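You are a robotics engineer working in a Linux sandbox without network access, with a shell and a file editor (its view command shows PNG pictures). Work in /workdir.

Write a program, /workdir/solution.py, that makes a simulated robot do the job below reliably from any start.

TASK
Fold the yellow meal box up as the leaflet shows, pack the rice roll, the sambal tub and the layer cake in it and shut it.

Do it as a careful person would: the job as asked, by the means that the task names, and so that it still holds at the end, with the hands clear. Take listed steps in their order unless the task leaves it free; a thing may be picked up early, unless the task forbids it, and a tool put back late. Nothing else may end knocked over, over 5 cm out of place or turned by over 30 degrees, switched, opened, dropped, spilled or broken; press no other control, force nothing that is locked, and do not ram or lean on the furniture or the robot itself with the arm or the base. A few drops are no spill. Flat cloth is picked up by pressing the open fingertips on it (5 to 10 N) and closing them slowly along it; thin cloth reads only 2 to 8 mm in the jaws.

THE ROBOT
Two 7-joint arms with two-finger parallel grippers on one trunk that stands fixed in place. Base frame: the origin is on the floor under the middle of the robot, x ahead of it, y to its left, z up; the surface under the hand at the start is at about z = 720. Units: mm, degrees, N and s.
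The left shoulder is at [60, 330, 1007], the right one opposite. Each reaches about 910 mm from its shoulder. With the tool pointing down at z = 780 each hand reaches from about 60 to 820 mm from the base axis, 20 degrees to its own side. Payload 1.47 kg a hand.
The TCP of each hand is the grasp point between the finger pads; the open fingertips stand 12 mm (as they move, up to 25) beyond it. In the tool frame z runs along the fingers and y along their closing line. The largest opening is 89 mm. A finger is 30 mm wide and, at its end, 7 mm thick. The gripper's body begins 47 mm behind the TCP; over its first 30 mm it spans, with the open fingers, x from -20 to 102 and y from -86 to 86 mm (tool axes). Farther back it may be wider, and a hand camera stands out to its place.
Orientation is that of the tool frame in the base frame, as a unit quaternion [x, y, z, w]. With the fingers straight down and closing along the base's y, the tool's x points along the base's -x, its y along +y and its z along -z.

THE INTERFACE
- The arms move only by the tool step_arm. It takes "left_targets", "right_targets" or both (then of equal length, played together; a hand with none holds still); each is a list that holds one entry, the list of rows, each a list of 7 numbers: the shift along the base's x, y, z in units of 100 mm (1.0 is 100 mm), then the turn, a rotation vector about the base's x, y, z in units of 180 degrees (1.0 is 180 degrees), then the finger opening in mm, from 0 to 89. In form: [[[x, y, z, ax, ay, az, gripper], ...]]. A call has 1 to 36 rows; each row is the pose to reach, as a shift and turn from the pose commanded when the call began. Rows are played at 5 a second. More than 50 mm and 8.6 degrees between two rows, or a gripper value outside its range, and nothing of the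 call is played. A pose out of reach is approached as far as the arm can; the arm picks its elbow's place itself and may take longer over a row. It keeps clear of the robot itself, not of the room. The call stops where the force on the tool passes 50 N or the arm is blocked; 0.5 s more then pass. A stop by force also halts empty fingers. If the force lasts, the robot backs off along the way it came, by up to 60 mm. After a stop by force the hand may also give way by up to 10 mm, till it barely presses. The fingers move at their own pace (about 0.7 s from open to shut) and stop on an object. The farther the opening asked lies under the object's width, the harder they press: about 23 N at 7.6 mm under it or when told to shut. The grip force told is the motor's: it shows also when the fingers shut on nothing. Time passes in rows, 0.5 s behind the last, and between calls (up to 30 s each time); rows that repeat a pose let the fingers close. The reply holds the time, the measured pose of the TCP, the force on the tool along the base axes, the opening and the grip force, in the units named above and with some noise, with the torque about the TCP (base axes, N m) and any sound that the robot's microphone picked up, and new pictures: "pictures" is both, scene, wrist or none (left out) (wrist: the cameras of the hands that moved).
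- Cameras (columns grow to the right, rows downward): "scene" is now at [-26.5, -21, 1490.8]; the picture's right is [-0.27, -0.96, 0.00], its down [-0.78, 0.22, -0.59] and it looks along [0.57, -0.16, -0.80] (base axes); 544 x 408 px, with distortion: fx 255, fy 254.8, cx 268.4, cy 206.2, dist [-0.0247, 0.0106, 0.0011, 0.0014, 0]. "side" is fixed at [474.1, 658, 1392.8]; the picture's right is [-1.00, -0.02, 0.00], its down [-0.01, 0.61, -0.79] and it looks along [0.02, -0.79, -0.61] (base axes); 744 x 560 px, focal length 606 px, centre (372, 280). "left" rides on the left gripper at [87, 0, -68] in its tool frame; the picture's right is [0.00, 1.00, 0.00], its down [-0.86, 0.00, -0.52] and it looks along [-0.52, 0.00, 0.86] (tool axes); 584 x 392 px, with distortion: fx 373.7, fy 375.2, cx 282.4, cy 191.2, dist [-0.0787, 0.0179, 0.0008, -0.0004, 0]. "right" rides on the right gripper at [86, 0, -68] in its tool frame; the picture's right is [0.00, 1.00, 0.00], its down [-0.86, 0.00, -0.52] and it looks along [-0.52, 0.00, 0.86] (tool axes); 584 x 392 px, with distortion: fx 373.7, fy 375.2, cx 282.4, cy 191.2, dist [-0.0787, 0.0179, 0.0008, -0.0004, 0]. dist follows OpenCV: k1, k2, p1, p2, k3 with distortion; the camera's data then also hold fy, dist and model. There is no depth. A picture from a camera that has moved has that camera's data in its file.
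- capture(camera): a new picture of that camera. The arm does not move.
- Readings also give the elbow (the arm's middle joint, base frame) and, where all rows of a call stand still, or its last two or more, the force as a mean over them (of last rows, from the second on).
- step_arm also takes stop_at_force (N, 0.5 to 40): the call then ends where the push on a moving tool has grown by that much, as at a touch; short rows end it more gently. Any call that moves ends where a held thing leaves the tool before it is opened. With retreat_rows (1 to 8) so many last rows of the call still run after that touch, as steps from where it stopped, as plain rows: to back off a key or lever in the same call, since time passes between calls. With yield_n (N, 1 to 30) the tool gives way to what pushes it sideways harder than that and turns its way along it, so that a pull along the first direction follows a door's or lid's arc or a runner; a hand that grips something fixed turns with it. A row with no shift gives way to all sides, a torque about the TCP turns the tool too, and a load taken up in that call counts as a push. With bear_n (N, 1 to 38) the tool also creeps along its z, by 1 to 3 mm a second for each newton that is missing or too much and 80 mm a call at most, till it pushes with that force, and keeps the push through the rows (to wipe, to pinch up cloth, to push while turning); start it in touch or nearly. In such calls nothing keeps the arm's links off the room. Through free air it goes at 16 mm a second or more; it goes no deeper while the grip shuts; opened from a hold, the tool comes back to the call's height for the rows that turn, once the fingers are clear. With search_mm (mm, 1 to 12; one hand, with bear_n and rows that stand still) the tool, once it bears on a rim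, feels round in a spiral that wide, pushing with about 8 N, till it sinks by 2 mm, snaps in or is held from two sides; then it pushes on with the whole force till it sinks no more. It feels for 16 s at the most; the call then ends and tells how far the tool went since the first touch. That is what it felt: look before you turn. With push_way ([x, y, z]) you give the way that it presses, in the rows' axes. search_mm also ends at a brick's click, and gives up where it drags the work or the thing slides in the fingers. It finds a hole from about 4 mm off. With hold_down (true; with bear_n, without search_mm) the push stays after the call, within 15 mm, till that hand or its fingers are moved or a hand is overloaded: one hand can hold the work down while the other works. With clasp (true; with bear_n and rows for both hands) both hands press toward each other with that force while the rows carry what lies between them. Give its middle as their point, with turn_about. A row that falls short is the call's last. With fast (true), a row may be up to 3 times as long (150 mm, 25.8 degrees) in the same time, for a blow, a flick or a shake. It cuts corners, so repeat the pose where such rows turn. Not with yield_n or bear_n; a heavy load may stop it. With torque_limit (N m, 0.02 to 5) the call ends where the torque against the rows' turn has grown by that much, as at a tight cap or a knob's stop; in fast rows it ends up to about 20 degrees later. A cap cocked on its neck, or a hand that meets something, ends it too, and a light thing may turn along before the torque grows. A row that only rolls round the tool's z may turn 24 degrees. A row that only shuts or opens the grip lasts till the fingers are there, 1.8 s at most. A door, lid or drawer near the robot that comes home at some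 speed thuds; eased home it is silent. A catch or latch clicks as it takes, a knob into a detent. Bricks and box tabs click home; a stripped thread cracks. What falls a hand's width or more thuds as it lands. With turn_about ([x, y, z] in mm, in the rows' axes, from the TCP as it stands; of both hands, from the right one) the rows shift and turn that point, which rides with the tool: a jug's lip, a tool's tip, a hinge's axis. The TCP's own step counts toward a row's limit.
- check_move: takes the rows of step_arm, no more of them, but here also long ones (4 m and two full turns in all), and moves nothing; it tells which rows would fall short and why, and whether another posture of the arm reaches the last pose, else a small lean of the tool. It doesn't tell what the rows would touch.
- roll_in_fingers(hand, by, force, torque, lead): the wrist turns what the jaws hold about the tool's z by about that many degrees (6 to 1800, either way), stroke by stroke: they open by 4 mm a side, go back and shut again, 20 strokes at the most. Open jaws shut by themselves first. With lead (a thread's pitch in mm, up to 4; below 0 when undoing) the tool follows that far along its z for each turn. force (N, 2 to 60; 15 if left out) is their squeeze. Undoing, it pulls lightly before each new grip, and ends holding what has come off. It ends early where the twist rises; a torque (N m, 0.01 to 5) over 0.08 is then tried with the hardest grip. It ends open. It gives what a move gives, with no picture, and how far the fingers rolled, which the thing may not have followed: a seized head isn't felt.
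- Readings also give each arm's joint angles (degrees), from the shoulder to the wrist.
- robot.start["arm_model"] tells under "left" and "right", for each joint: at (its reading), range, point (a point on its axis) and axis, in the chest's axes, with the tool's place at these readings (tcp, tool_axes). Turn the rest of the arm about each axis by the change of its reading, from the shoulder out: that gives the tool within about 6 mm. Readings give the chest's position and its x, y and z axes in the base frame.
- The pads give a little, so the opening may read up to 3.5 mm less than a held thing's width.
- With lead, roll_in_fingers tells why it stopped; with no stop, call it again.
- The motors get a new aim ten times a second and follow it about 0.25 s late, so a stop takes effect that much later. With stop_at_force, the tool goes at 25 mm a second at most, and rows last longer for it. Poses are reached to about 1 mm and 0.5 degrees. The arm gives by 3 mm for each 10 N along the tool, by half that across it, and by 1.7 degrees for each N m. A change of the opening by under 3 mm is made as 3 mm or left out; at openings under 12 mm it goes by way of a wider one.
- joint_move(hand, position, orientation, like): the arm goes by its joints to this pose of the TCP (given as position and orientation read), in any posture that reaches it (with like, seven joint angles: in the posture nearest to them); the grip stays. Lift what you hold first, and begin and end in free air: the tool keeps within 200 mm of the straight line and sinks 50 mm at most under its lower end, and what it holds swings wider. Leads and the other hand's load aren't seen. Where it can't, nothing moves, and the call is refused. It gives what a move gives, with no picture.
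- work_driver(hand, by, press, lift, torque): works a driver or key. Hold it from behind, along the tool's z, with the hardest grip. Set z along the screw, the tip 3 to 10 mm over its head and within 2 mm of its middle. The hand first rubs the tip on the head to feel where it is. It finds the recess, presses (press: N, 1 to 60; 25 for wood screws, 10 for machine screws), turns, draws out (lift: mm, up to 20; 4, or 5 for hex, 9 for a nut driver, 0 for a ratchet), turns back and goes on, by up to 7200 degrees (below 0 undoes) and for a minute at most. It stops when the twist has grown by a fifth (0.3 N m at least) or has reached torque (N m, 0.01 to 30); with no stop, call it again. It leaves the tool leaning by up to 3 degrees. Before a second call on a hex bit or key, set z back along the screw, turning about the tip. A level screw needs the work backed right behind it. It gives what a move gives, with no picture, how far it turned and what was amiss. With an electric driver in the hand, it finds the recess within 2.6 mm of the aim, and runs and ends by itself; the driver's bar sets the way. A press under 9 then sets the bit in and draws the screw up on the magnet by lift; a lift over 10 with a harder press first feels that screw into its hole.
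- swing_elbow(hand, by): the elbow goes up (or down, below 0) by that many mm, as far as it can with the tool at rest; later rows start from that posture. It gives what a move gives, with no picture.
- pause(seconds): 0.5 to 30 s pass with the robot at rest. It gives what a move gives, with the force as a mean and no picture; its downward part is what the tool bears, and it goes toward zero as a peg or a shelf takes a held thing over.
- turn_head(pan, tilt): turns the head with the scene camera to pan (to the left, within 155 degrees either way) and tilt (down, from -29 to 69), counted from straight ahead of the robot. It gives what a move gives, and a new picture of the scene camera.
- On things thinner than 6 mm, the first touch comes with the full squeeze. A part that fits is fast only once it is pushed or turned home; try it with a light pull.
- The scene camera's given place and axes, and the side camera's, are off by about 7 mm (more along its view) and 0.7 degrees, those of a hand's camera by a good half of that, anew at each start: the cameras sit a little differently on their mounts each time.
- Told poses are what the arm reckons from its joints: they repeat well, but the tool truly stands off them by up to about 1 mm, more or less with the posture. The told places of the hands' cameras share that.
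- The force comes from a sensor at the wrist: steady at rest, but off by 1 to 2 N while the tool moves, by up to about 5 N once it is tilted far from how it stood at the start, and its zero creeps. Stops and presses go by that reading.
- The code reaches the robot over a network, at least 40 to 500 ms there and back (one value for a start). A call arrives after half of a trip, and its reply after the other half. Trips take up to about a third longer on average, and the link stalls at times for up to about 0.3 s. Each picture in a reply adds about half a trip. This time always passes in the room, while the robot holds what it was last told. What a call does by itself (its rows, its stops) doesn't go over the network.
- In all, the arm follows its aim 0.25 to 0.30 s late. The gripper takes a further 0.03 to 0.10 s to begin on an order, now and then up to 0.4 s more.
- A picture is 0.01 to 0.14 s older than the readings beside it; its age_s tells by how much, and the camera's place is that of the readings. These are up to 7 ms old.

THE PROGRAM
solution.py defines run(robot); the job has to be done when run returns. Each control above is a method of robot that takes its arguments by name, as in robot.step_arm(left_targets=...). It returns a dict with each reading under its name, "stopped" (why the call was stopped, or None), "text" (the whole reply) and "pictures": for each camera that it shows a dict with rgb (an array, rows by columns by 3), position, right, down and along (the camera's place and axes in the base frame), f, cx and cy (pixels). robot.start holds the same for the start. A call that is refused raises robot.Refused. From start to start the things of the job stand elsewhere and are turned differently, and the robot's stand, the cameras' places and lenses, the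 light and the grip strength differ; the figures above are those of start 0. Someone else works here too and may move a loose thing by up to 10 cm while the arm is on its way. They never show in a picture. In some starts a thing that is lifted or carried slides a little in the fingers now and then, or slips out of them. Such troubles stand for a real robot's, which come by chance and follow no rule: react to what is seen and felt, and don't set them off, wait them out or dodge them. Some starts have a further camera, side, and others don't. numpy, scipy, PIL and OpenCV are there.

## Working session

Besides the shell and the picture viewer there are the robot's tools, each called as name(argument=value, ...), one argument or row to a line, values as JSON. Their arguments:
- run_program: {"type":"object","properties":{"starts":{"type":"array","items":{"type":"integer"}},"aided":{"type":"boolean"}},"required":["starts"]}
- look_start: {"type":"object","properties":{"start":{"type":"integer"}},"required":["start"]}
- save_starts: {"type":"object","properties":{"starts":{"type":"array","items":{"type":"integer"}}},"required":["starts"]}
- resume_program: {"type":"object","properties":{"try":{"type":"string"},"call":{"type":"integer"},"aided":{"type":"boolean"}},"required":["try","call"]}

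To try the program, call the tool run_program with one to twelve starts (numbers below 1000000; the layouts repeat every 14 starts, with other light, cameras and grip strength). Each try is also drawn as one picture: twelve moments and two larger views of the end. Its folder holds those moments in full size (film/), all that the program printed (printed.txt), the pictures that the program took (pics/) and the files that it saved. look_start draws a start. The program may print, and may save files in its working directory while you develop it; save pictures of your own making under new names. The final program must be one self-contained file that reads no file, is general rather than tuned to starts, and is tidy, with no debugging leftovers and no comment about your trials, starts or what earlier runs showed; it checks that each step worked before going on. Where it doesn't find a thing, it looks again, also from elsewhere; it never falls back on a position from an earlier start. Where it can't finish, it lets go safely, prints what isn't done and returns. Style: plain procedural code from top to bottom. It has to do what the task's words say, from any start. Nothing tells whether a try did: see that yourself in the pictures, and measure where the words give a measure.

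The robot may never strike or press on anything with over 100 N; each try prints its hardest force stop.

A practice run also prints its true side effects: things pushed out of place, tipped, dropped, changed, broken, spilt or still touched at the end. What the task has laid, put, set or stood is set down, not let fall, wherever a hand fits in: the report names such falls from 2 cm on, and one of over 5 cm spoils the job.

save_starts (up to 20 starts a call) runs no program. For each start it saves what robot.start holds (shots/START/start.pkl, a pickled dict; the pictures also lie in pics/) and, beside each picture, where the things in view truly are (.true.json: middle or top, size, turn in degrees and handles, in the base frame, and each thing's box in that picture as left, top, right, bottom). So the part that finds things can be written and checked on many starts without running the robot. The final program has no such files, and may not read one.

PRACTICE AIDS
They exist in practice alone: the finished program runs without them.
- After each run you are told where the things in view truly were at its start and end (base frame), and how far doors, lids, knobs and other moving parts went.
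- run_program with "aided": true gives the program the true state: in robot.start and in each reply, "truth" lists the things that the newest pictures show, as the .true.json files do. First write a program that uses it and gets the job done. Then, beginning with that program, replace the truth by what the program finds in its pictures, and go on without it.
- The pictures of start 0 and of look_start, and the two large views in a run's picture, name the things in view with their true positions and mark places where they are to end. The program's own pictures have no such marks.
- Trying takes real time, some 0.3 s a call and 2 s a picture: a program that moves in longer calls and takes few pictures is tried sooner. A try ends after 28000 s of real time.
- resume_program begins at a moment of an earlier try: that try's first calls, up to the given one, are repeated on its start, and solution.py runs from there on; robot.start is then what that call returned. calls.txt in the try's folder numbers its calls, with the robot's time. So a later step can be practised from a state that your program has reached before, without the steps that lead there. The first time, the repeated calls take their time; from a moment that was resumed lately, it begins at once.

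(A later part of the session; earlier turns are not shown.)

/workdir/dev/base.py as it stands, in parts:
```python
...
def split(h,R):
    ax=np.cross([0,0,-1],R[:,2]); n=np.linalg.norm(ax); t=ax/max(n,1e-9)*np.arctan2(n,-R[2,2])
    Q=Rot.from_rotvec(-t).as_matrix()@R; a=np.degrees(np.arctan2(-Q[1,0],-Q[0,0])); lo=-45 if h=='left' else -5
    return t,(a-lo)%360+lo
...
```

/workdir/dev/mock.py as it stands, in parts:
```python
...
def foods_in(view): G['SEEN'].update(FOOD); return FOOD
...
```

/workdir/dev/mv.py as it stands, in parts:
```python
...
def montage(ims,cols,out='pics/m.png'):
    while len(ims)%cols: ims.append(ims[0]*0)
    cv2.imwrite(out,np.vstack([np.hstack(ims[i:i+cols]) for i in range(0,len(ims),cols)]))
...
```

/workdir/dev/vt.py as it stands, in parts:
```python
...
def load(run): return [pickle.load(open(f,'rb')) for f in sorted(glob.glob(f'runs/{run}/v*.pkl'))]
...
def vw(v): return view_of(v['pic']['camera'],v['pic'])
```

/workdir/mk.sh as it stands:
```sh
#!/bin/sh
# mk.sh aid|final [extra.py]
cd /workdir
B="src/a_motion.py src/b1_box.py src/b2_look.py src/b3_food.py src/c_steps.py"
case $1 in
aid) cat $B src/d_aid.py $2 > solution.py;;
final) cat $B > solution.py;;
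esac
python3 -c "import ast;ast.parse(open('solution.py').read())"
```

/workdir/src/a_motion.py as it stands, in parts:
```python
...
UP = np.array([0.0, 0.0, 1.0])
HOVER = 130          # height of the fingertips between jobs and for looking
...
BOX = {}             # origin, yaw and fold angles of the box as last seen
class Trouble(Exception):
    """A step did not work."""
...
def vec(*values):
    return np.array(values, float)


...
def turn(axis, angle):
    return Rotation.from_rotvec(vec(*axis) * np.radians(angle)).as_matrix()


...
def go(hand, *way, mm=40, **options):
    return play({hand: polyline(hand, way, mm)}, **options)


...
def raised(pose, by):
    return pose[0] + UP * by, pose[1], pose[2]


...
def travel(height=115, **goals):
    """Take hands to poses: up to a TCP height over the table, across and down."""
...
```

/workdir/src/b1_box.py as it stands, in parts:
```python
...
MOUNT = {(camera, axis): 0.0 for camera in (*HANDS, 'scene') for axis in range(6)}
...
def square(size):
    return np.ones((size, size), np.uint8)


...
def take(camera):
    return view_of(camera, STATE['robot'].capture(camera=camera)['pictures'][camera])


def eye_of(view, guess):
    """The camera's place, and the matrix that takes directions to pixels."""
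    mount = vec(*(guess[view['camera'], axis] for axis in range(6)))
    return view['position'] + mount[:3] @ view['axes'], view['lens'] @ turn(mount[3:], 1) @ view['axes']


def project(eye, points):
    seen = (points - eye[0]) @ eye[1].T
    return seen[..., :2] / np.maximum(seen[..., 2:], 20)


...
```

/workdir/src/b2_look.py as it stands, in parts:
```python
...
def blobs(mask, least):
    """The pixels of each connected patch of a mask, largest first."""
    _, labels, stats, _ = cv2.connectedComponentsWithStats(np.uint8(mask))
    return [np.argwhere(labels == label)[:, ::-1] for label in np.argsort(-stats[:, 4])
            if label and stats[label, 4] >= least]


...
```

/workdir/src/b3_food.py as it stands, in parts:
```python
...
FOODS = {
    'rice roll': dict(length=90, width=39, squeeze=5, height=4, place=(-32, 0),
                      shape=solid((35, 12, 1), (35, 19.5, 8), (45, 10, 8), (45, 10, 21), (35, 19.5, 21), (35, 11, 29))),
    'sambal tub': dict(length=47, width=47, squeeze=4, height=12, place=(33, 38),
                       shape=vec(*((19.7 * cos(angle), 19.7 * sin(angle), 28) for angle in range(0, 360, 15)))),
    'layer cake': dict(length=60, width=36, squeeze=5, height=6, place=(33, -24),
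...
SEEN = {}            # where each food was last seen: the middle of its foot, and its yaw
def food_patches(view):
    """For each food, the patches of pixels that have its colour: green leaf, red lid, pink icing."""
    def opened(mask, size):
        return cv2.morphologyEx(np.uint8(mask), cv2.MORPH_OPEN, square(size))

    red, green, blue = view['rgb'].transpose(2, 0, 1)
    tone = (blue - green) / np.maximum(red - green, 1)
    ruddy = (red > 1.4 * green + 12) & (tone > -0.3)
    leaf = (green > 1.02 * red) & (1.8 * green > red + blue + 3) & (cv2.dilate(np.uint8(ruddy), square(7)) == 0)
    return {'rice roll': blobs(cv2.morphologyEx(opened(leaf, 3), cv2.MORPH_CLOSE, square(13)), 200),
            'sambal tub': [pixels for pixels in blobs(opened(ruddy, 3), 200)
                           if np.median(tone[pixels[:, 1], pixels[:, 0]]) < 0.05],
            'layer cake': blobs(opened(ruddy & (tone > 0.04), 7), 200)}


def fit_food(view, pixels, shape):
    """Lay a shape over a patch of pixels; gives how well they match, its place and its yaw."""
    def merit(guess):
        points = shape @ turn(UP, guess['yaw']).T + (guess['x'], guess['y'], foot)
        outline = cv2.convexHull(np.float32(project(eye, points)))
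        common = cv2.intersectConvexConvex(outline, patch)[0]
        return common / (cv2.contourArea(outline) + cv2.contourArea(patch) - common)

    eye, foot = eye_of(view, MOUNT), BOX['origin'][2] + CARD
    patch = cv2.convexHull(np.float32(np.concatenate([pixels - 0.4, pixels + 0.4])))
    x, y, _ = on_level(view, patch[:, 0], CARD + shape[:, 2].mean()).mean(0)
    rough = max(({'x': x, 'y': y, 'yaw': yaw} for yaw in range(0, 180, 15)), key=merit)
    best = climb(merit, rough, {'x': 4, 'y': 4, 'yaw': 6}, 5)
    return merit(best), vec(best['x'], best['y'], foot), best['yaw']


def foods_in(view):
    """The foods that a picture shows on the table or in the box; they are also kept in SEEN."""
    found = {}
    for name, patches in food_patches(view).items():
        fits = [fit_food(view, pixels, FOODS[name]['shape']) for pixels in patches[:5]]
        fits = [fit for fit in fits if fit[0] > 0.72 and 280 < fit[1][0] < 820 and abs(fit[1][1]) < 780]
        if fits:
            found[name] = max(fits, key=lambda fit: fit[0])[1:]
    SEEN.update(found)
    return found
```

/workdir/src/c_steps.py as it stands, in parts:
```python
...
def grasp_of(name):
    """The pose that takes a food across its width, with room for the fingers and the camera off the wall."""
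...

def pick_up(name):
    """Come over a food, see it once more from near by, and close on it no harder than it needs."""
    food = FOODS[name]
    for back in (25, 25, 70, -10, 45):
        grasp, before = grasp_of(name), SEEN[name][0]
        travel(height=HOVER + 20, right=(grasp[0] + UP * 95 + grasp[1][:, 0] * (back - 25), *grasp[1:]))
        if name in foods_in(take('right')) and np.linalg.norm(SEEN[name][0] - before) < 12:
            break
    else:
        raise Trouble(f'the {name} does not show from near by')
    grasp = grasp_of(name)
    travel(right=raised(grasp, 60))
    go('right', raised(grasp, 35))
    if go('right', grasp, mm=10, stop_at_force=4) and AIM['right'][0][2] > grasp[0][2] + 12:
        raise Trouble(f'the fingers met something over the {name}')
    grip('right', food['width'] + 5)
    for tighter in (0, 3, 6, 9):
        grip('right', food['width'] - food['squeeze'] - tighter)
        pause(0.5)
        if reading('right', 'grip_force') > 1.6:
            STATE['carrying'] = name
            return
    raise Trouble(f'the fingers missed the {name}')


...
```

```bash
cd /workdir; cat dev/vt.py; cat dev/mv.py; cat dev/mock.py; ls runs | tail -30; python3 - <<'E'
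import re
p='src/c_steps.py'; s=open(p).read()
old=s[s.index("def pick_up(name):"):s.index("    if go('right', grasp, mm=10")]
new='''def come_over(name):
    """Come down to just over a food, seeing on the way that it is still there; gives the pose that takes it."""
    hidden = False
    for back in (0, 0, 45, -35, 20, 0):
        grasp, before = grasp_of(name), SEEN[name][0]
        travel(height=HOVER + 20, right=(grasp[0] + UP * 95 + grasp[1][:, 0] * back, *grasp[1:]))
        if name not in foods_in(take('right')) or np.linalg.norm(SEEN[name][0] - before) > 12:
            continue
        grasp, before = grasp_of(name), SEEN[name][0]
        travel(right=raised(grasp, 60))
        go('right', raised(grasp, 35))
        # From so low a wall of the box may hide it, which a second look from above tells.
        shows = name in foods_in(take('right'))
        if np.linalg.norm(SEEN[name][0] - before) < 6 and (shows or hidden):
            return grasp
        hidden = not shows
    raise Trouble(f'the {name} does not show from near by')


def pick_up(name):
    """Close on a food no harder than it needs."""
    food, grasp = FOODS[name], come_over(name)
'''
s=s.replace(old,new); open(p,'w').write(s)
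E
```

```text
import pickle,glob,sys,time
sys.path.insert(0,'dev')
from mv import montage
for f in ('a_motion','b1_box','b2_look','b3_food'):
    try: exec(open(f'src/{f}.py').read())
    except FileNotFoundError: pass
def load(run): return [pickle.load(open(f,'rb')) for f in sorted(glob.glob(f'runs/{run}/v*.pkl'))]
def true_guess(v):
    T=v['truth']; b=T['box']; g={'x':b['centre'][0],'y':b['centre'][1],'yaw':b['yaw'],**{n:T[n]['now'] if n in T else 0. for n in PANELS},**MOUNT}
    return g
def overlay(view,g,sc=1,left_out=()):
    im=cv2.resize(np.uint8(view['rgb'][...,::-1].clip(0,255)),None,fx=sc,fy=sc,interpolation=cv2.INTER_CUBIC if sc>1 else cv2.INTER_AREA)
    try: n,p,w,off,found=find_edges(view,g,3,left_out)
    except Trouble: return im
    for q,o,f in zip(p,off,found):
        cv2.circle(im,tuple(np.int32(((q+.5)*sc-.5)*8).tolist()),8,(255,0,0) if f and abs(o)<1.5 else (0,0,255),-1,cv2.LINE_AA,3)
    return im
BOX.update(origin=vec(520,0,720),yaw=0.,angles=dict.fromkeys(PANELS,0.))
CAL={(h,a):(4 if a<3 else .4) for h in HANDS for a in range(6)}
def calib(V):
    for k in MOUNT: MOUNT[k]=0.
    C=[v for v in V if v['step'].startswith('calib')]; T=true_guess(C[-1]); STATE['calibrated']=False
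    BOX.update(origin=vec(T['x'],T['y'],720),yaw=T['yaw'],angles=dict.fromkeys(PANELS,0.))
    g=locate([vw(v) for v in C],{}); MOUNT.update({k:g[k] for k in MOUNT}); STATE['calibrated']=True
def vw(v): return view_of(v['pic']['camera'],v['pic'])
#!/usr/bin/env python3
"""mv.py rundir idx,idx.. [cols] [scale]: montage of vNNN.pkl pictures"""
import sys,pickle,cv2,numpy as np,glob
def montage(ims,cols,out='pics/m.png'):
    while len(ims)%cols: ims.append(ims[0]*0)
    cv2.imwrite(out,np.vstack([np.hstack(ims[i:i+cols]) for i in range(0,len(ims),cols)]))
if __name__=='__main__':
    d='runs/'+sys.argv[1]; a=sys.argv[2]
    idx=range(*map(int,a.split(':'))) if ':' in a else map(int,a.split(','))
    cols=int(sys.argv[3]); sc=float(sys.argv[4]); ims=[]
    for i in idx:
        try: v=pickle.load(open(f'{d}/v{i:03d}.pkl','rb'))
        except FileNotFoundError: continue
        im=cv2.resize(v['pic']['rgb'][...,::-1],(int(584*sc),int(392*sc)),interpolation=cv2.INTER_AREA)
        cv2.putText(im,f"{i} {v['pic']['camera'][0]} {v['step'][-16:]}",(3,14),0,.45,(0,255,255),1); ims.append(im)
    montage(ims,cols)
"""dry run of solution.py against a mock robot (row limits, Python errors)"""
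import pickle,os,tempfile,numpy as np,sys
from scipy.spatial.transform import Rotation as Ro
src=open('/workdir/solution.py').read(); start=pickle.load(open('/workdir/shots/2/start.pkl','rb')); os.chdir(tempfile.mkdtemp())
G={'__name__':'x'}; exec(compile(src,'solution.py','exec'),G)
class Robot:
    class Refused(Exception): pass
    def __init__(s):
        s.start=start; s.r={k:v for k,v in start.items()}; s.r.update(text='heard: click, click',stopped=None,time_s=0); s.n=0
        for h in('left','right'): s.r[h+'_ft_force']=[0,0,30]; s.r[h+'_grip_force']=3
    def step_arm(s,left_targets=None,right_targets=None,**o):
        s.n+=1; rep=dict(s.r)
        for h,t in(('left',left_targets),('right',right_targets)):
            if t is None: continue
            rows=np.array(t[0]); assert 1<=len(rows)<=36; last=np.zeros(7)
            for r in rows:
                a=np.degrees((Ro.from_rotvec(r[3:6]*np.pi)*Ro.from_rotvec(last[3:6]*np.pi).inv()).magnitude())
                assert np.linalg.norm(r[:3]-last[:3])<=.5 and a<=8.6 and 0<=r[6]<=89,(r,last,a); last=r
            s.r[h+'_position']=np.array(G['AIM'][h][0])+last[:3]*100; s.r[h+'_orientation']=(Ro.from_rotvec(last[3:6]*np.pi)*Ro.from_matrix(G['AIM'][h][1])).as_quat(); s.r[h+'_grip_width']=last[6]
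        s.r['time_s']+=len(rows)/5+.7; rep=dict(s.r)
        if 'stop_at_force' in o and not G['STATE']['touched']: rep['stopped']='touch'; s.r['right_position'][2]=745
        f=sys._getframe(1); names=[]
        while f: names.append(f.f_code.co_name); f=f.f_back
        if 'crack' in names and len(rows)>=5 and not(left_targets and right_targets):
            fr=sys._getframe(1)
            while fr.f_code.co_name!='crack': fr=fr.f_back
            if 'floor' in fr.f_locals: rep[fr.f_locals['hand']+'_ft_force']=G['box_axes']()@fr.f_locals['outward']*10
        if 'put_in' in names: n=G['STATE']['carrying']; n and FOOD.update({n:(G['BOX']['origin']+G['box_axes']()@np.array([*G['FOODS'][n]['place'],3]),G['BOX']['yaw']+90)})
        return rep
    def pause(s,seconds): s.r['time_s']+=seconds; return dict(s.r)
    def swing_elbow(s,**k): return dict(s.r)
    def turn_head(s,**k): return dict(s.r)
    def capture(s,camera): return {'pictures':start['pictures']}
FOOD={'rice roll':(np.array([458.,-441,723]),91),'sambal tub':(np.array([533.,-439,723]),91),'layer cake':(np.array([607.,-437,723]),91)}
G['locate']=lambda views,moved:{**G['belief'](),**{k:(v) for k,v in moved.items()}}
def foods_in(view): G['SEEN'].update(FOOD); return FOOD
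G['foods_in']=foods_in
r=Robot(); G['run'](r); print('calls',r.n,'time',r.r['time_s'])
050_start13
050_start4
050_start8
051_start1
051_start11
051_start13
051_start4
051_start7
051_start8
052_start2
052_start5
052_start9
053_start12
053_start2
053_start5
053_start9
054_start2
055_start10
055_start13
055_start2
055_start3
055_start6
055_start8
055_start9
056_start13
057_start13
058_start16
058_start19
058_start23
058_start27
```

```bash
cd /workdir; python3 - <<'E'
p='src/b3_food.py'; s=open(p).read()
old=s[s.index("    ruddy = (red > 1.4"):s.index("def fit_food")]
new='''    # Glare pales the tub's lid, so it is sought at several strengths of red.
    ruddy, *paler = ((red > green * (1 + more) + 30 * more + 3) & (tone > -0.3) for more in (0.38, 0.16, 0.07))
    leaf = (green > 1.02 * red) & (1.8 * green > red + blue + 3) & (cv2.dilate(np.uint8(ruddy), square(7)) == 0)
    return {'rice roll': blobs(cv2.morphologyEx(opened(leaf, 3), cv2.MORPH_CLOSE, square(13)), 200)[:5],
            'sambal tub': [pixels for mask in (ruddy, *paler) for pixels in blobs(opened(mask, 3), 200)[:5]
                           if np.median(tone[pixels[:, 1], pixels[:, 0]]) < 0.05],
            'layer cake': blobs(opened(ruddy & (tone > 0.04), 7), 200)[:5]}


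'''
s=s.replace(old,new).replace("for pixels in patches[:5]]","for pixels in patches]"); open(p,'w').write(s)
E
cat > dev/ff.py <<'E'
exec(open('dev/vt.py').read())
tot={}
for r in sys.argv[1].split(','):
  print(r[4:],end=': ')
  for i,v in enumerate(load(r)):
    if not v['step'].startswith('pack') or v['pic']['camera']!='right': continue
    name=v['step'][9:]; BOX.update(v['box']); MOUNT.update(v['mount']); t0=time.time(); f=foods_in(vw(v)); t=v['truth'].get(name); tot['t']=max(tot.get('t',0),time.time()-t0)
    for n in f:
        if n!=name and n in v['truth'] and np.linalg.norm(f[n][0][:2]-v['truth'][n]['centre'][:2])>6: print('[FALSE',i+1,n,np.round(f[n][0][:2]-v['truth'][n]['centre'][:2]),end='] ')
    if name in f: 
        d=f[name][0][:2]-t['centre'][:2]; print(f"{i+1}{name[0]}{np.linalg.norm(d):.1f}",end=' ')
    else: print(f"{i+1}{name[0]}MISS",end=' ')
  print()
print(tot)
E
python3 dev/ff.py 058_start19,058_start16,058_start27,055_start8,055_start13,055_start3,055_start6,055_start10
```

```text
start19: 46r1.8 47r1.9 49r4.1 50s2.3 51s1.6 52s1.3 53sMISS 54s1.3 56s1.5 57l2.7 58l1.8 60l2.7 
start16: 46r0.5 47r3.5 49r3.6 50s1.4 51s1.2 53s1.4 54l1.3 55l2.0 57l0.9 58l1.1 60l2.9 
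start27: 48r6.1 49r1.0 51r4.9 52s2.4 53s1.4 55s1.9 56l2.0 57l0.5 59l1.9 
start8: 50r1.9 51r3.7 52r5.2 53s3.2 54s0.4 55s1.6 56l3.2 57l1.3 58l2.2 
start13: 51r4.3 52r0.5 53r4.3 54s1.8 55s0.3 56s2.2 57l1.8 58l1.0 59l2.7 
start3: 46r0.7 47r1.5 48r4.8 49s1.3 50s0.2 51s0.7 52l1.8 53l0.8 54l2.3 
start6: 46r4.8 47r3.1 48r5.5 49s0.4 [FALSE 50 layer cake [-8. -3.]] 50s0.9 51s0.9 52l0.7 53l1.4 54l2.0 
start10: 46r2.1 47r0.8 48r5.0 49s0.9 50s0.3 51s1.9 52l1.8 53l0.5 54l2.8 
{'t': 0.07703614234924316}
```

```bash
cd /workdir; python3 dev/mv.py 058_start19 50,51,53,56 2 0.8; python3 - <<'E'
exec(open('dev/vt.py').read())
V=load('058_start19'); v=V[52]; BOX.update(v['box']); MOUNT.update(v['mount']); view=vw(v); t=v['truth']['sambal tub']['centre']
p=project(eye_of(view,MOUNT),vec(t[0],t[1],751)); print(p)
x,y=map(int,p); print(np.round(view['rgb'][y-30:y+31:15,x-30:x+31:15]).astype(int).reshape(5,15))
for px in food_patches(view)['sambal tub']: print(len(px),px.mean(0),fit_food(view,px,FOODS['sambal tub']['shape']))
E
```

```text
[276.31842429 237.54816252]
[[244 241 240 208 196 183 218 201 188 211 198 185 120 104  98]
 [241 232 222 255 255 255 254 238 229 247 211 200 218 180 170]
 [255 255 254 254 254 254 255 252 245 245 207 199 222 174 165]
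 [236 224 213 254 254 254 254 236 227 240 201 192 219 196 184]
 [255 255 255 255 255 255 248 245 242 237 226 217  79  72  58]]
888 [282.28828829 173.91779279] (0.26313849799843353, array([ 614.31793278, -346.8832866 ,  722.98152967]), np.float64(-9.0))
515 [300.98446602 238.36116505] (0.22342789257752432, array([ 590.48277573, -318.66101858,  722.98152967]), np.float64(-0.375))
353 [326.68555241 273.91784703] (0.15047390806088437, array([ 559.28865476, -307.75337205,  722.98152967]), np.float64(-3.375))
1615 [280.574613   180.77213622] (0.537384372740658, array([ 616.86666472, -345.65773695,  722.98152967]), np.float64(-16.5))
932 [295.7360515  237.48712446] (0.4086435343288162, array([ 595.70603813, -319.49310641,  722.98152967]), np.float64(-8.625))
380 [325.96315789 274.22894737] (0.15763558278329526, array([ 560.28508637, -306.3553593 ,  722.98152967]), np.float64(-4.125))
```

View /workdir/pics/m.png

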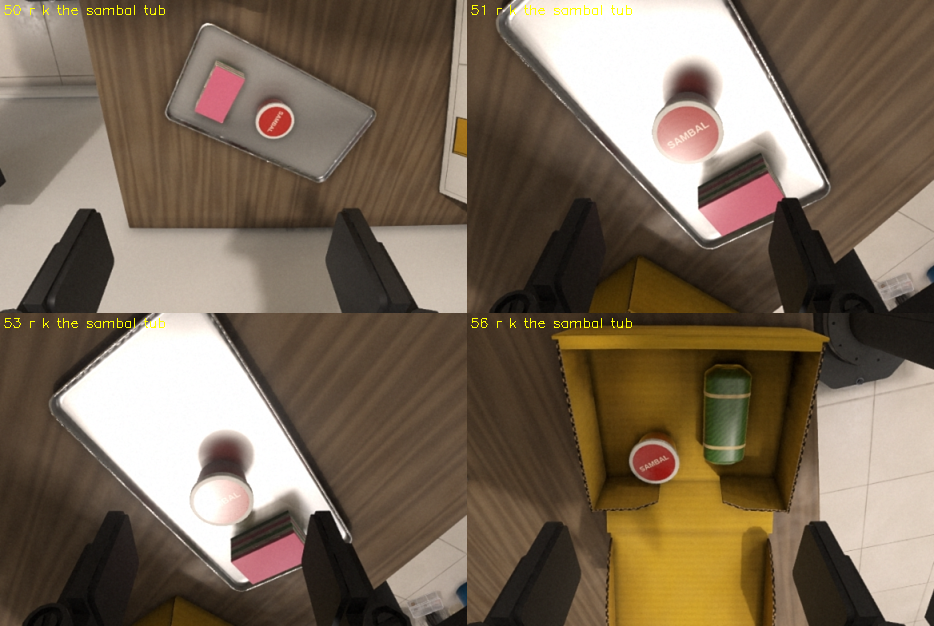

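```bash
cd /workdir; ./mk.sh aid && python3 dev/mock.py; ./mk.sh aid dev/x3.py
```

```text
The box is folded, packed and shut.
calls 315 time 891.7999999999993
```

run_program(
  starts=[23,2,5,12],
  aided=true,
)

```text
start 23: the program ran to its end; ended at 1056 s after 563 calls; force stops 0; side effects: meal cake was dropped, not set down; layer cake was let fall 7 cm into its place; picture: runs/059_start23/film.png
truly, at the start (base frame, mm): yellow meal box middle [620.0, 26.0, 721.0], turned -22.0 degrees; rice roll middle [662.0, -292.0, 738.0], turned -7.0 degrees; yellow meal box inside top [621.0, 28.0, 723.0], turned -22.0 degrees; sambal tub middle [653.0, -367.0, 738.0], turned -7.0 degrees; layer cake middle [644.0, -441.0, 738.0], turned -7.0 degrees; yellow meal box left side middle [508.0, 71.0, 721.0], turned to -0.0 degrees (shut 90.0, open 0.0); yellow meal box left front ear middle [470.0, -24.0, 721.0], turned to -0.0 degrees (shut 90.0, open 0.0); yellow meal box front wall middle [581.0, -72.0, 721.0], turned to -0.0 degrees (shut 90.0, open 0.0); yellow meal box left back ear middle [546.0, 166.0, 721.0], turned to 0.0 degrees (shut 90.0, open 0.0); yellow meal box wall top middle [569.0, -102.0, 721.0], turned to -0.0 degrees (shut 90.0, open 0.0); yellow meal box back wall middle [660.0, 125.0, 721.0], turned to -0.0 degrees (shut 90.0, open 0.0); yellow meal box inner wall middle [557.0, -132.0, 721.0], turned to -0.0 degrees (shut 90.0, open 0.0); serving tray middle [653.0, -367.0, 725.0], turned -7.0 degrees; yellow meal box right side middle [732.0, -18.0, 721.0], turned to -0.0 degrees (shut 90.0, open 0.0); yellow meal box right front ear middle [694.0, -114.0, 721.0], turned to -0.0 degrees (shut 90.0, open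 0.0); yellow meal box left lid wing middle [597.0, 261.0, 721.0], turned to 0.0 degrees (shut 90.0, open 0.0)
truly, at the end (base frame, mm): yellow meal box middle [502.0, -60.0, 721.0], turned -14.0 degrees; rice roll middle [472.0, -53.0, 737.0], turned -104.0 degrees; yellow meal box inside top [502.0, -59.0, 723.0], turned -14.0 degrees; sambal tub middle [544.0, -32.0, 737.0], turned -77.0 degrees; layer cake middle [520.0, -209.0, 734.0], turned -85.0 degrees; yellow meal box lid flap middle [567.0, 196.0, 829.0], turned to 54.4 degrees (shut 90.0, open 0.0); yellow meal box wall top middle [484.0, -132.0, 780.0], turned to 86.9 degrees (shut 90.0, open 0.0); yellow meal box right front ear middle [543.0, -147.0, 750.0], turned to 89.6 degrees (shut 90.0, open 0.0); yellow meal box left lid wing middle [466.0, 143.0, 797.0], turned to 93.7 degrees (shut 90.0, open 0.0); yellow meal box lid middle [550.0, 128.0, 775.0], turned to -0.9 degrees (shut 90.0, open 0.0); yellow meal box front wall middle [483.0, -135.0, 751.0], turned to 89.5 degrees (shut 90.0, open 0.0); yellow meal box inner wall middle [485.0, -128.0, 751.0], turned to 92.4 degrees (shut 90.0, open 0.0); yellow meal box right lid wing middle [630.0, 102.0, 797.0], turned to 97.1 degrees (shut 90.0, open 0.0); yellow meal box left front ear middle [424.0, -116.0, 750.0], turned to 89.6 degrees (shut 90.0, open 0.0); yellow meal box right side middle [590.0, -83.0, 751.0], turned to 91.2 degrees (shut 90.0, open 0.0); yellow meal box back wall middle [527.0, 39.0, 734.0], turned to 25.1 degrees (shut 90.0, open 0.0)
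truly, parts that move: yellow meal box left side turns from 90 (shut) to 0 (open) degrees: -0 at the start, -0 to 154.6 on the way, 91.2 at the end; yellow meal box left front ear turns from 90 (shut) to 0 (open) degrees: -0 at the start, -57.6 to 154.4 on the way, 89.6 at the end; yellow meal box front wall turns from 90 (shut) to 0 (open) degrees: -0 at the start, -0.1 to 90.4 on the way, 89.5 at the end; yellow meal box left back ear turns from 90 (shut) to 0 (open) degrees: 0 at the start, -57.6 to 156.4 on the way, 91.6 at the end; yellow meal box wall top turns from 90 (shut) to 0 (open) degrees: -0 at the start, -0.4 to 97.5 on the way, 86.9 at the end; yellow meal box back wall turns from 90 (shut) to 0 (open) degrees: -0 at the start, -0.2 to 81.6 on the way, 25.1 at the end; yellow meal box inner wall turns from 90 (shut) to 0 (open) degrees: -0 at the start, -0.2 to 108.8 on the way, 92.4 at the end; yellow meal box right side turns from 90 (shut) to 0 (open) degrees: -0 at the start, -0 to 157.7 on the way, 91.2 at the end
before fold and lock the front wall
shove [66. 55.  0.] 3
before crease the right wing
shove [ 55. -35.   0.] -10
drop rice roll [ 117. -186.  104.]
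The rice roll slipped out of the fingers.
drop sambal tub [ 160. -239.  112.]
The sambal tub slipped out of the fingers.
drop layer cake [ 33. -65. 107.]
The layer cake slipped out of the fingers.
Trying to pack the layer cake: the layer cake does not show from near by
Trying to pack the layer cake: the layer cake does not show from near by
Trying to pack the layer cake: the layer cake does not show from near by
FAILED pack the layer cake

start 2: the program ran to its end; ended at 914 s after 447 calls; force stops 0; side effects: none; picture: runs/059_start2/film.png
truly, at the start (base frame, mm): yellow meal box middle [517.0, -142.0, 721.0], turned -12.0 degrees; rice roll middle [458.0, -441.0, 738.0], turned 91.0 degrees; yellow meal box inside top [517.0, -141.0, 723.0], turned -12.0 degrees; sambal tub middle [533.0, -439.0, 738.0], turned 91.0 degrees; layer cake middle [607.0, -437.0, 738.0], turned 91.0 degrees; yellow meal box left back ear middle [421.0, -16.0, 721.0], turned to 0.0 degrees (shut 90.0, open 0.0); yellow meal box left side middle [399.0, -117.0, 721.0], turned to -0.0 degrees (shut 90.0, open 0.0); yellow meal box back wall middle [539.0, -39.0, 721.0], turned to -0.0 degrees (shut 90.0, open 0.0); yellow meal box left lid wing middle [455.0, 86.0, 721.0], turned to 0.0 degrees (shut 90.0, open 0.0); yellow meal box lid middle [561.0, 59.0, 721.0], turned to 0.0 degrees (shut 90.0, open 0.0); yellow meal box left front ear middle [377.0, -217.0, 721.0], turned to -0.0 degrees (shut 90.0, open 0.0); serving tray middle [533.0, -439.0, 725.0], turned 91.0 degrees; yellow meal box front wall middle [494.0, -246.0, 721.0], turned to -0.0 degrees (shut 90.0, open 0.0); yellow meal box right back ear middle [656.0, -68.0, 721.0], turned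 to 0.0 degrees (shut 90.0, open 0.0); yellow meal box right side middle [635.0, -168.0, 721.0], turned to -0.0 degrees (shut 90.0, open 0.0); yellow meal box wall top middle [487.0, -277.0, 721.0], turned to -0.0 degrees (shut 90.0, open 0.0)
truly, at the end (base frame, mm): yellow meal box middle [503.0, -60.0, 721.0], turned -15.0 degrees; rice roll middle [449.0, -149.0, 765.0], turned -106.0 degrees; yellow meal box inside top [504.0, -58.0, 723.0], turned -15.0 degrees; sambal tub middle [533.0, -439.0, 738.0], turned 91.0 degrees; layer cake middle [607.0, -437.0, 738.0], turned 91.0 degrees; yellow meal box lid flap middle [571.0, 196.0, 829.0], turned to 54.4 degrees (shut 90.0, open 0.0); yellow meal box left lid wing middle [468.0, 144.0, 797.0], turned to 92.6 degrees (shut 90.0, open 0.0); yellow meal box lid middle [553.0, 128.0, 776.0], turned to -1.1 degrees (shut 90.0, open 0.0); yellow meal box right lid wing middle [633.0, 101.0, 797.0], turned to 96.9 degrees (shut 90.0, open 0.0); yellow meal box wall top middle [484.0, -131.0, 780.0], turned to 87.5 degrees (shut 90.0, open 0.0); yellow meal box right front ear middle [544.0, -146.0, 750.0], turned to 89.6 degrees (shut 90.0, open 0.0); yellow meal box front wall middle [484.0, -134.0, 751.0], turned to 89.5 degrees (shut 90.0, open 0.0); yellow meal box inner wall middle [485.0, -127.0, 751.0], turned to 91.8 degrees (shut 90.0, open 0.0); yellow meal box right side middle [591.0, -83.0, 751.0], turned to 91.3 degrees (shut 90.0, open 0.0); yellow meal box back wall middle [529.0, 40.0, 734.0], turned to 25.3 degrees (shut 90.0, open 0.0); yellow meal box left back ear middle [462.0, 26.0, 750.0], turned to 91.8 degrees (shut 90.0, open 0.0)
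truly, parts that move: yellow meal box left back ear turns from 90 (shut) to 0 (open) degrees: 0 at the start, -50.4 to 157.2 on the way, 91.8 at the end; yellow meal box left side turns from 90 (shut) to 0 (open) degrees: -0 at the start, -0 to 152.5 on the way, 90.7 at the end; yellow meal box back wall turns from 90 (shut) to 0 (open) degrees: -0 at the start, -0.2 to 81.2 on the way, 25.3 at the end; yellow meal box left lid wing turns from 90 (shut) to 0 (open) degrees: 0 at the start, 0 to 158 on the way, 92.6 at the end; yellow meal box lid turns from 90 (shut) to 0 (open) degrees: 0 at the start, -1.1 to 13.4 on the way, -1.1 at the end; yellow meal box left front ear turns from 90 (shut) to 0 (open) degrees: -0 at the start, -50.4 to 158.5 on the way, 89.6 at the end; yellow meal box front wall turns from 90 (shut) to 0 (open) degrees: -0 at the start, -0.3 to 90.5 on the way, 89.5 at the end; yellow meal box right back ear turns from 90 (shut) to 0 (open) degrees: 0 at the start, -67.2 to 156.3 on the way, 91.7 at the end
before fold up the right side
shove [53. 71.  0.] 0
before crease the flap
shove [19. 45.  0.] 0
drop rice roll [-32. -38. 104.]
The rice roll slipped out of the fingers.
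Trying to pack the rice roll: the fingers have no room round the rice roll
Trying to pack the rice roll: the fingers have no room round the rice roll
Trying to pack the rice roll: the fingers have no room round the rice roll
FAILED pack the rice roll

start 5: the program ran to its end; ended at 881 s after 496 calls; force stops 0; side effects: rice roll was let fall 3 cm into its place; picture: runs/059_start5/film.png
truly, at the start (base frame, mm): yellow meal box middle [601.0, 39.0, 721.0], turned -6.0 degrees; rice roll middle [670.0, -350.0, 738.0], turned -116.0 degrees; yellow meal box inside top [602.0, 41.0, 723.0], turned -6.0 degrees; sambal tub middle [603.0, -317.0, 738.0], turned -116.0 degrees; layer cake middle [535.0, -284.0, 738.0], turned -116.0 degrees; yellow meal box left side middle [482.0, 52.0, 721.0], turned to -0.0 degrees (shut 90.0, open 0.0); yellow meal box left front ear middle [470.0, -50.0, 721.0], turned to -0.0 degrees (shut 90.0, open 0.0); yellow meal box left back ear middle [493.0, 154.0, 721.0], turned to 0.0 degrees (shut 90.0, open 0.0); yellow meal box front wall middle [590.0, -66.0, 721.0], turned to -0.0 degrees (shut 90.0, open 0.0); yellow meal box back wall middle [613.0, 144.0, 721.0], turned to -0.0 degrees (shut 90.0, open 0.0); yellow meal box wall top middle [586.0, -98.0, 721.0], turned to -0.0 degrees (shut 90.0, open 0.0); yellow meal box left lid wing middle [516.0, 259.0, 721.0], turned to 0.0 degrees (shut 90.0, open 0.0); yellow meal box inner wall middle [583.0, -130.0, 721.0], turned to 0.0 degrees (shut 90.0, open 0.0); serving tray middle [603.0, -317.0, 725.0], turned -116.0 degrees; yellow meal box lid middle [624.0, 244.0, 721.0], turned to 0.0 degrees (shut 90.0, open 0.0); yellow meal box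 right side middle [721.0, 26.0, 721.0], turned to -0.0 degrees (shut 90.0, open 0.0)
truly, at the end (base frame, mm): yellow meal box middle [504.0, -61.0, 721.0], turned -14.0 degrees; rice roll middle [466.0, -91.0, 764.0], turned 79.0 degrees; yellow meal box inside top [505.0, -59.0, 723.0], turned -14.0 degrees; sambal tub middle [603.0, -317.0, 738.0], turned -116.0 degrees; layer cake middle [535.0, -284.0, 738.0], turned -116.0 degrees; yellow meal box lid flap middle [567.0, 194.0, 833.0], turned to 54.1 degrees (shut 90.0, open 0.0); yellow meal box right lid wing middle [631.0, 100.0, 799.0], turned to 97.1 degrees (shut 90.0, open 0.0); yellow meal box lid middle [551.0, 127.0, 778.0], turned to -0.8 degrees (shut 90.0, open 0.0); yellow meal box left lid wing middle [466.0, 141.0, 799.0], turned to 93.4 degrees (shut 90.0, open 0.0); yellow meal box wall top middle [486.0, -132.0, 780.0], turned to 86.8 degrees (shut 90.0, open 0.0); yellow meal box right front ear middle [546.0, -147.0, 750.0], turned to 89.6 degrees (shut 90.0, open 0.0); yellow meal box front wall middle [486.0, -135.0, 751.0], turned to 89.5 degrees (shut 90.0, open 0.0); yellow meal box inner wall middle [487.0, -129.0, 751.0], turned to 92.4 degrees (shut 90.0, open 0.0); yellow meal box right side middle [592.0, -83.0, 751.0], turned to 91.2 degrees (shut 90.0, open 0.0); serving tray middle [603.0, -317.0, 725.0], turned -116.0 degrees; yellow meal box back wall middle [529.0, 39.0, 734.0], turned to 26.3 degrees (shut 90.0, open 0.0)
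truly, parts that move: yellow meal box left side turns from 90 (shut) to 0 (open) degrees: -0 at the start, -0 to 154.1 on the way, 91.1 at the end; yellow meal box left front ear turns from 90 (shut) to 0 (open) degrees: -0 at the start, -55.9 to 156.3 on the way, 89.6 at the end; yellow meal box left back ear turns from 90 (shut) to 0 (open) degrees: 0 at the start, -55.9 to 157.1 on the way, 91.6 at the end; yellow meal box front wall turns from 90 (shut) to 0 (open) degrees: -0 at the start, -0.1 to 90.5 on the way, 89.5 at the end; yellow meal box back wall turns from 90 (shut) to 0 (open) degrees: -0 at the start, -0.4 to 82.5 on the way, 26.3 at the end; yellow meal box wall top turns from 90 (shut) to 0 (open) degrees: -0 at the start, -0.2 to 98.6 on the way, 86.8 at the end; yellow meal box left lid wing turns from 90 (shut) to 0 (open) degrees: 0 at the start, 0 to 159.2 on the way, 93.4 at the end; yellow meal box inner wall turns from 90 (shut) to 0 (open) degrees: 0 at the start, 0 to 110.2 on the way, 92.4 at the end
before fold and lock the front wall
shove [58. 65.  0.] -11
Trying to fold and lock the front wall: the front wall slid off the fingers
before crease the flap
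shove [78.  9.  0.] 0
Trying to pack the rice roll: the rice roll does not show from near by
Trying to pack the rice roll: the rice roll does not show from near by
drop rice roll [-32.  -0. 104.]
The rice roll slipped out of the fingers.
Trying to pack the rice roll: the fingers have no room round the rice roll
FAILED pack the rice roll

start 12: the program ran to its end; ended at 972 s after 485 calls; force stops 0; side effects: none; picture: runs/059_start12/film.png
truly, at the start (base frame, mm): yellow meal box middle [522.0, -188.0, 721.0], turned 8.0 degrees; rice roll middle [475.0, -584.0, 738.0], turned 100.0 degrees; yellow meal box inside top [522.0, -186.0, 723.0], turned 8.0 degrees; sambal tub middle [549.0, -570.0, 738.0], turned 100.0 degrees; layer cake middle [623.0, -557.0, 738.0], turned 100.0 degrees; yellow meal box back wall middle [507.0, -83.0, 721.0], turned to -0.0 degrees (shut 90.0, open 0.0); yellow meal box left back ear middle [388.0, -103.0, 721.0], turned to 0.0 degrees (shut 90.0, open 0.0); yellow meal box lid middle [494.0, 16.0, 721.0], turned to 0.0 degrees (shut 90.0, open 0.0); yellow meal box left lid wing middle [385.0, 4.0, 721.0], turned to 0.0 degrees (shut 90.0, open 0.0); yellow meal box left side middle [402.0, -205.0, 721.0], turned to -0.0 degrees (shut 90.0, open 0.0); yellow meal box right back ear middle [627.0, -70.0, 721.0], turned to 0.0 degrees (shut 90.0, open 0.0); yellow meal box right lid wing middle [601.0, 34.0, 721.0], turned to 0.0 degrees (shut 90.0, open 0.0); yellow meal box lid flap middle [480.0, 111.0, 721.0], turned to 0.0 degrees (shut 90.0, open 0.0); yellow meal box right side middle [641.0, -172.0, 721.0], turned to -0.0 degrees (shut 90.0, open 0.0); yellow meal box front wall middle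 [536.0, -293.0, 721.0], turned to -0.0 degrees (shut 90.0, open 0.0); yellow meal box left front ear middle [417.0, -306.0, 721.0], turned to -0.0 degrees (shut 90.0, open 0.0)
truly, at the end (base frame, mm): yellow meal box middle [503.0, -60.0, 721.0], turned -14.0 degrees; rice roll middle [475.0, -584.0, 738.0], turned 100.0 degrees; yellow meal box inside top [503.0, -58.0, 723.0], turned -14.0 degrees; sambal tub middle [549.0, -570.0, 738.0], turned 100.0 degrees; layer cake middle [623.0, -557.0, 738.0], turned 100.0 degrees; yellow meal box lid flap middle [567.0, 193.0, 835.0], turned to 55.0 degrees (shut 90.0, open 0.0); yellow meal box left lid wing middle [466.0, 142.0, 800.0], turned to 93.8 degrees (shut 90.0, open 0.0); yellow meal box lid middle [550.0, 127.0, 779.0], turned to -0.8 degrees (shut 90.0, open 0.0); yellow meal box right lid wing middle [630.0, 100.0, 800.0], turned to 97.3 degrees (shut 90.0, open 0.0); serving tray middle [549.0, -570.0, 725.0], turned 100.0 degrees; yellow meal box back wall middle [528.0, 40.0, 735.0], turned to 26.8 degrees (shut 90.0, open 0.0); yellow meal box left back ear middle [461.0, 25.0, 750.0], turned to 91.8 degrees (shut 90.0, open 0.0); yellow meal box right back ear middle [580.0, -5.0, 750.0], turned to 91.5 degrees (shut 90.0, open 0.0); yellow meal box left side middle [414.0, -37.0, 751.0], turned to 91.2 degrees (shut 90.0, open 0.0); yellow meal box right side middle [591.0, -82.0, 751.0], turned to 91.2 degrees (shut 90.0, open 0.0); yellow meal box wall top middle [484.0, -131.0, 780.0], turned to 87.5 degrees (shut 90.0, open 0.0)
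truly, parts that move: yellow meal box back wall turns from 90 (shut) to 0 (open) degrees: -0 at the start, -0.9 to 83.2 on the way, 26.8 at the end; yellow meal box left back ear turns from 90 (shut) to 0 (open) degrees: 0 at the start, -54.3 to 156.7 on the way, 91.8 at the end; yellow meal box lid turns from 90 (shut) to 0 (open) degrees: 0 at the start, -0.8 to 13.6 on the way, -0.8 at the end; yellow meal box left lid wing turns from 90 (shut) to 0 (open) degrees: 0 at the start, 0 to 159.8 on the way, 93.8 at the end; yellow meal box left side turns from 90 (shut) to 0 (open) degrees: -0 at the start, -0 to 153.6 on the way, 91.2 at the end; yellow meal box right back ear turns from 90 (shut) to 0 (open) degrees: 0 at the start, -66.5 to 156.6 on the way, 91.5 at the end; yellow meal box right lid wing turns from 90 (shut) to 0 (open) degrees: 0 at the start, 0 to 165 on the way, 97.3 at the end; yellow meal box lid flap turns from 90 (shut) to 0 (open) degrees: 0 at the start, 0 to 97.5 on the way, 55 at the end
before fold and lock the front wall
shove [ 6. 90.  0.] -8
Trying to fold and lock the front wall: the front wall slid off the fingers
before crease the flap
shove [-53.  20.   0.] -11
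Trying to pack the rice roll: the rice roll does not show from near by
Trying to pack the rice roll: the rice roll does not show from near by
Trying to pack the rice roll: the fingers have no room round the rice roll
FAILED pack the rice roll
```

```bash
cd /workdir; python3 dev/ff.py 059_start12,059_start5,059_start2,059_start23; grep -n "pack" runs/059_start12/trace.txt | head -5; ls runs/059_start12/v*.pkl | wc -l
```

```text
start12: 67r1.7 68r2.8 69r13.2 70r4.1 71r14.7 72r4.7 73r15.6 74r1.2 75r3.8 76r13.6 77r4.2 78r14.8 80r1.5 81r5.1 82r13.6 83r4.7 84r14.9 85r8.5 86r14.5 87r0.9 88r3.2 89r15.1 90r5.8 91r14.2 93r1.6 94r2.7 95r12.8 96r6.0 97r15.2 [FALSE 98 sambal tub [-24.  31.]] 98r10.8 
start5: 67r2.7 68r1.5 69r9.0 70r1.2 71r10.6 [FALSE 72 sambal tub [31. 24.]] 72r3.9 73r8.4 74r0.7 75r1.3 76r9.9 77r0.7 78r14.1 80r2.6 81r1.2 82r8.2 83r0.8 84r8.6 85r2.9 86r10.1 87r1.5 88r9.9 89r1.0 90r8.3 91r0.8 92r5.8 94r3.6 95r1.3 96r4.3 98rMISS 99rMISS 100r34.0 
start2: 64r0.5 65r2.1 66r12.2 67r2.9 68r11.7 [FALSE 69 sambal tub [-19.  35.]] 69r7.4 70r13.3 72rMISS 73rMISS [FALSE 74 sambal tub [17. 35.]] 74r35.5 76rMISS 77rMISS [FALSE 78 sambal tub [18. 38.]] 78r34.9 80rMISS 81rMISS [FALSE 82 sambal tub [19. 39.]] 82r35.6 
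start23: 66r4.7 67r2.3 68r4.8 69r1.9 70r2.4 71r2.8 73r4.9 74s2.6 75s0.9 76s0.3 77s1.8 78s2.0 79sMISS 80s2.1 81sMISS 83s2.1 84l2.8 85l1.1 86l1.4 87l0.7 88l1.2 90l8.8 91lMISS 92lMISS 93lMISS [FALSE 94 rice roll [-1. 19.]] 94l1.8 95lMISS 96lMISS 97lMISS 99l9.0 100lMISS 101lMISS 102lMISS [FALSE 103 rice roll [-2. 20.]] 103l1.9 104lMISS 105lMISS 106lMISS 108l8.4 109lMISS 110lMISS 111lMISS [FALSE 112 rice roll [-1. 19.]] 112l2.3 113lMISS 114lMISS 115lMISS 
{'t': 0.08904671669006348}
346:== pack the rice roll
347:399 857s lift_hands<pack l[124,190,200]F[0,0,1]g89/0 r[-1,-25,13]F[1,0,0]g0/20 Ls=91 Rs=91 Lfe=90 Rfe=90 Lbe=92 Rbe=92 F=90 T=88 I=92 B=27 Lid=13 Lw=94 Rw=97 Fl=55 box=[1, 1, 1],0.3,0  
348:400 859s lift_hands<pack l[124,190,200]F[0,0,1]g89/0 r[-1,-25,181]F[0,0,0]g0/20 Ls=91 Rs=91 Lfe=90 Rfe=90 Lbe=92 Rbe=92 F=90 T=88 I=92 B=27 Lid=-1 Lw=94 Rw=97 Fl=55 box=[1, 1, 1],0.3,0  
369:== pack the rice roll
370:434 906s lift_hands<pack l[16,221,229]F[0,0,0]g89/0 r[101,-511,187]F[1,0,0]g73/0 Ls=91 Rs=91 Lfe=90 Rfe=90 Lbe=92 Rbe=92 F=90 T=88 I=92 B=27 Lid=-1 Lw=94 Rw=97 Fl=55 box=[11, 2, 1],-1.0,0  
98
```

```bash
cd /workdir; cat > dev/fo.py <<'E'
# fo.py run idx,idx [cols] [scale] : pictures with food patches (green) and fitted hulls (magenta), true hulls (cyan)
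exec(open('dev/vt.py').read())
ims=[]
for item in sys.argv[1].split(','):
    r,i=item.split(':'); v=pickle.load(open(f'runs/{r}/v{int(i):03d}.pkl','rb')); BOX.update(v['box']); MOUNT.update(v['mount']); view=vw(v); eye=eye_of(view,MOUNT)
    im=np.uint8(view['rgb'][...,::-1].clip(0,255)).copy()
    for n,ps in food_patches(view).items():
        for p in ps: cv2.polylines(im,[cv2.convexHull(np.int32(p))],True,(0,255,0),1)
    for n,f in foods_in(view).items():
        pts=FOODS[n]['shape']@turn(UP,f[1]).T+f[0]; cv2.polylines(im,[cv2.convexHull(np.int32(project(eye,pts)))],True,(255,0,255),1)
    for n in FOODS:
        if n in v['truth']:
            t=v['truth'][n]; pts=FOODS[n]['shape']@turn(UP,t['yaw']).T+vec(*t['centre'])-UP*14.5; cv2.polylines(im,[cv2.convexHull(np.int32(project(eye,pts)))],True,(255,255,0),1)
    cv2.putText(im,item[4:],(3,14),0,.5,(0,255,255),1); sc=float(sys.argv[3]); ims.append(cv2.resize(im,None,fx=sc,fy=sc,interpolation=cv2.INTER_AREA))
montage(ims,int(sys.argv[2]))
E
python3 dev/fo.py 059_start12:68,059_start12:69,059_start12:98,059_start5:69,059_start5:100,059_start2:74,059_start23:90,059_start23:91,059_start23:94 3 0.8; python3 -c "
import pickle;v=pickle.load(open('runs/059_start23/v094.pkl','rb'))
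for n in ('rice roll','layer cake','sambal tub','serving tray'): print(v['truth'][n])"
```

```text
{'name': 'rice roll', 'centre': [472.0, -53.0, 737.0], 'size': [90.0, 39.0, 29.0], 'yaw': -104.0, 'tilt': 1, 'foot_top_z': [723.0, 752.0]}
{'name': 'layer cake', 'centre': [520.0, -209.0, 734.0], 'size': [60.0, 36.0, 28.0], 'yaw': -85.0, 'tilt': 0, 'foot_top_z': [720.0, 748.0]}
{'name': 'sambal tub', 'centre': [544.0, -32.0, 737.0], 'size': [47.0, 47.0, 28.0], 'yaw': -77.0, 'tilt': 0, 'foot_top_z': [723.0, 751.0]}
{'name': 'serving tray', 'centre': [653.0, -367.0, 725.0], 'size': [130.0, 250.0, 10.0], 'yaw': -7.0, 'tilt': 0, 'foot_top_z': [720.0, 730.0]}
```

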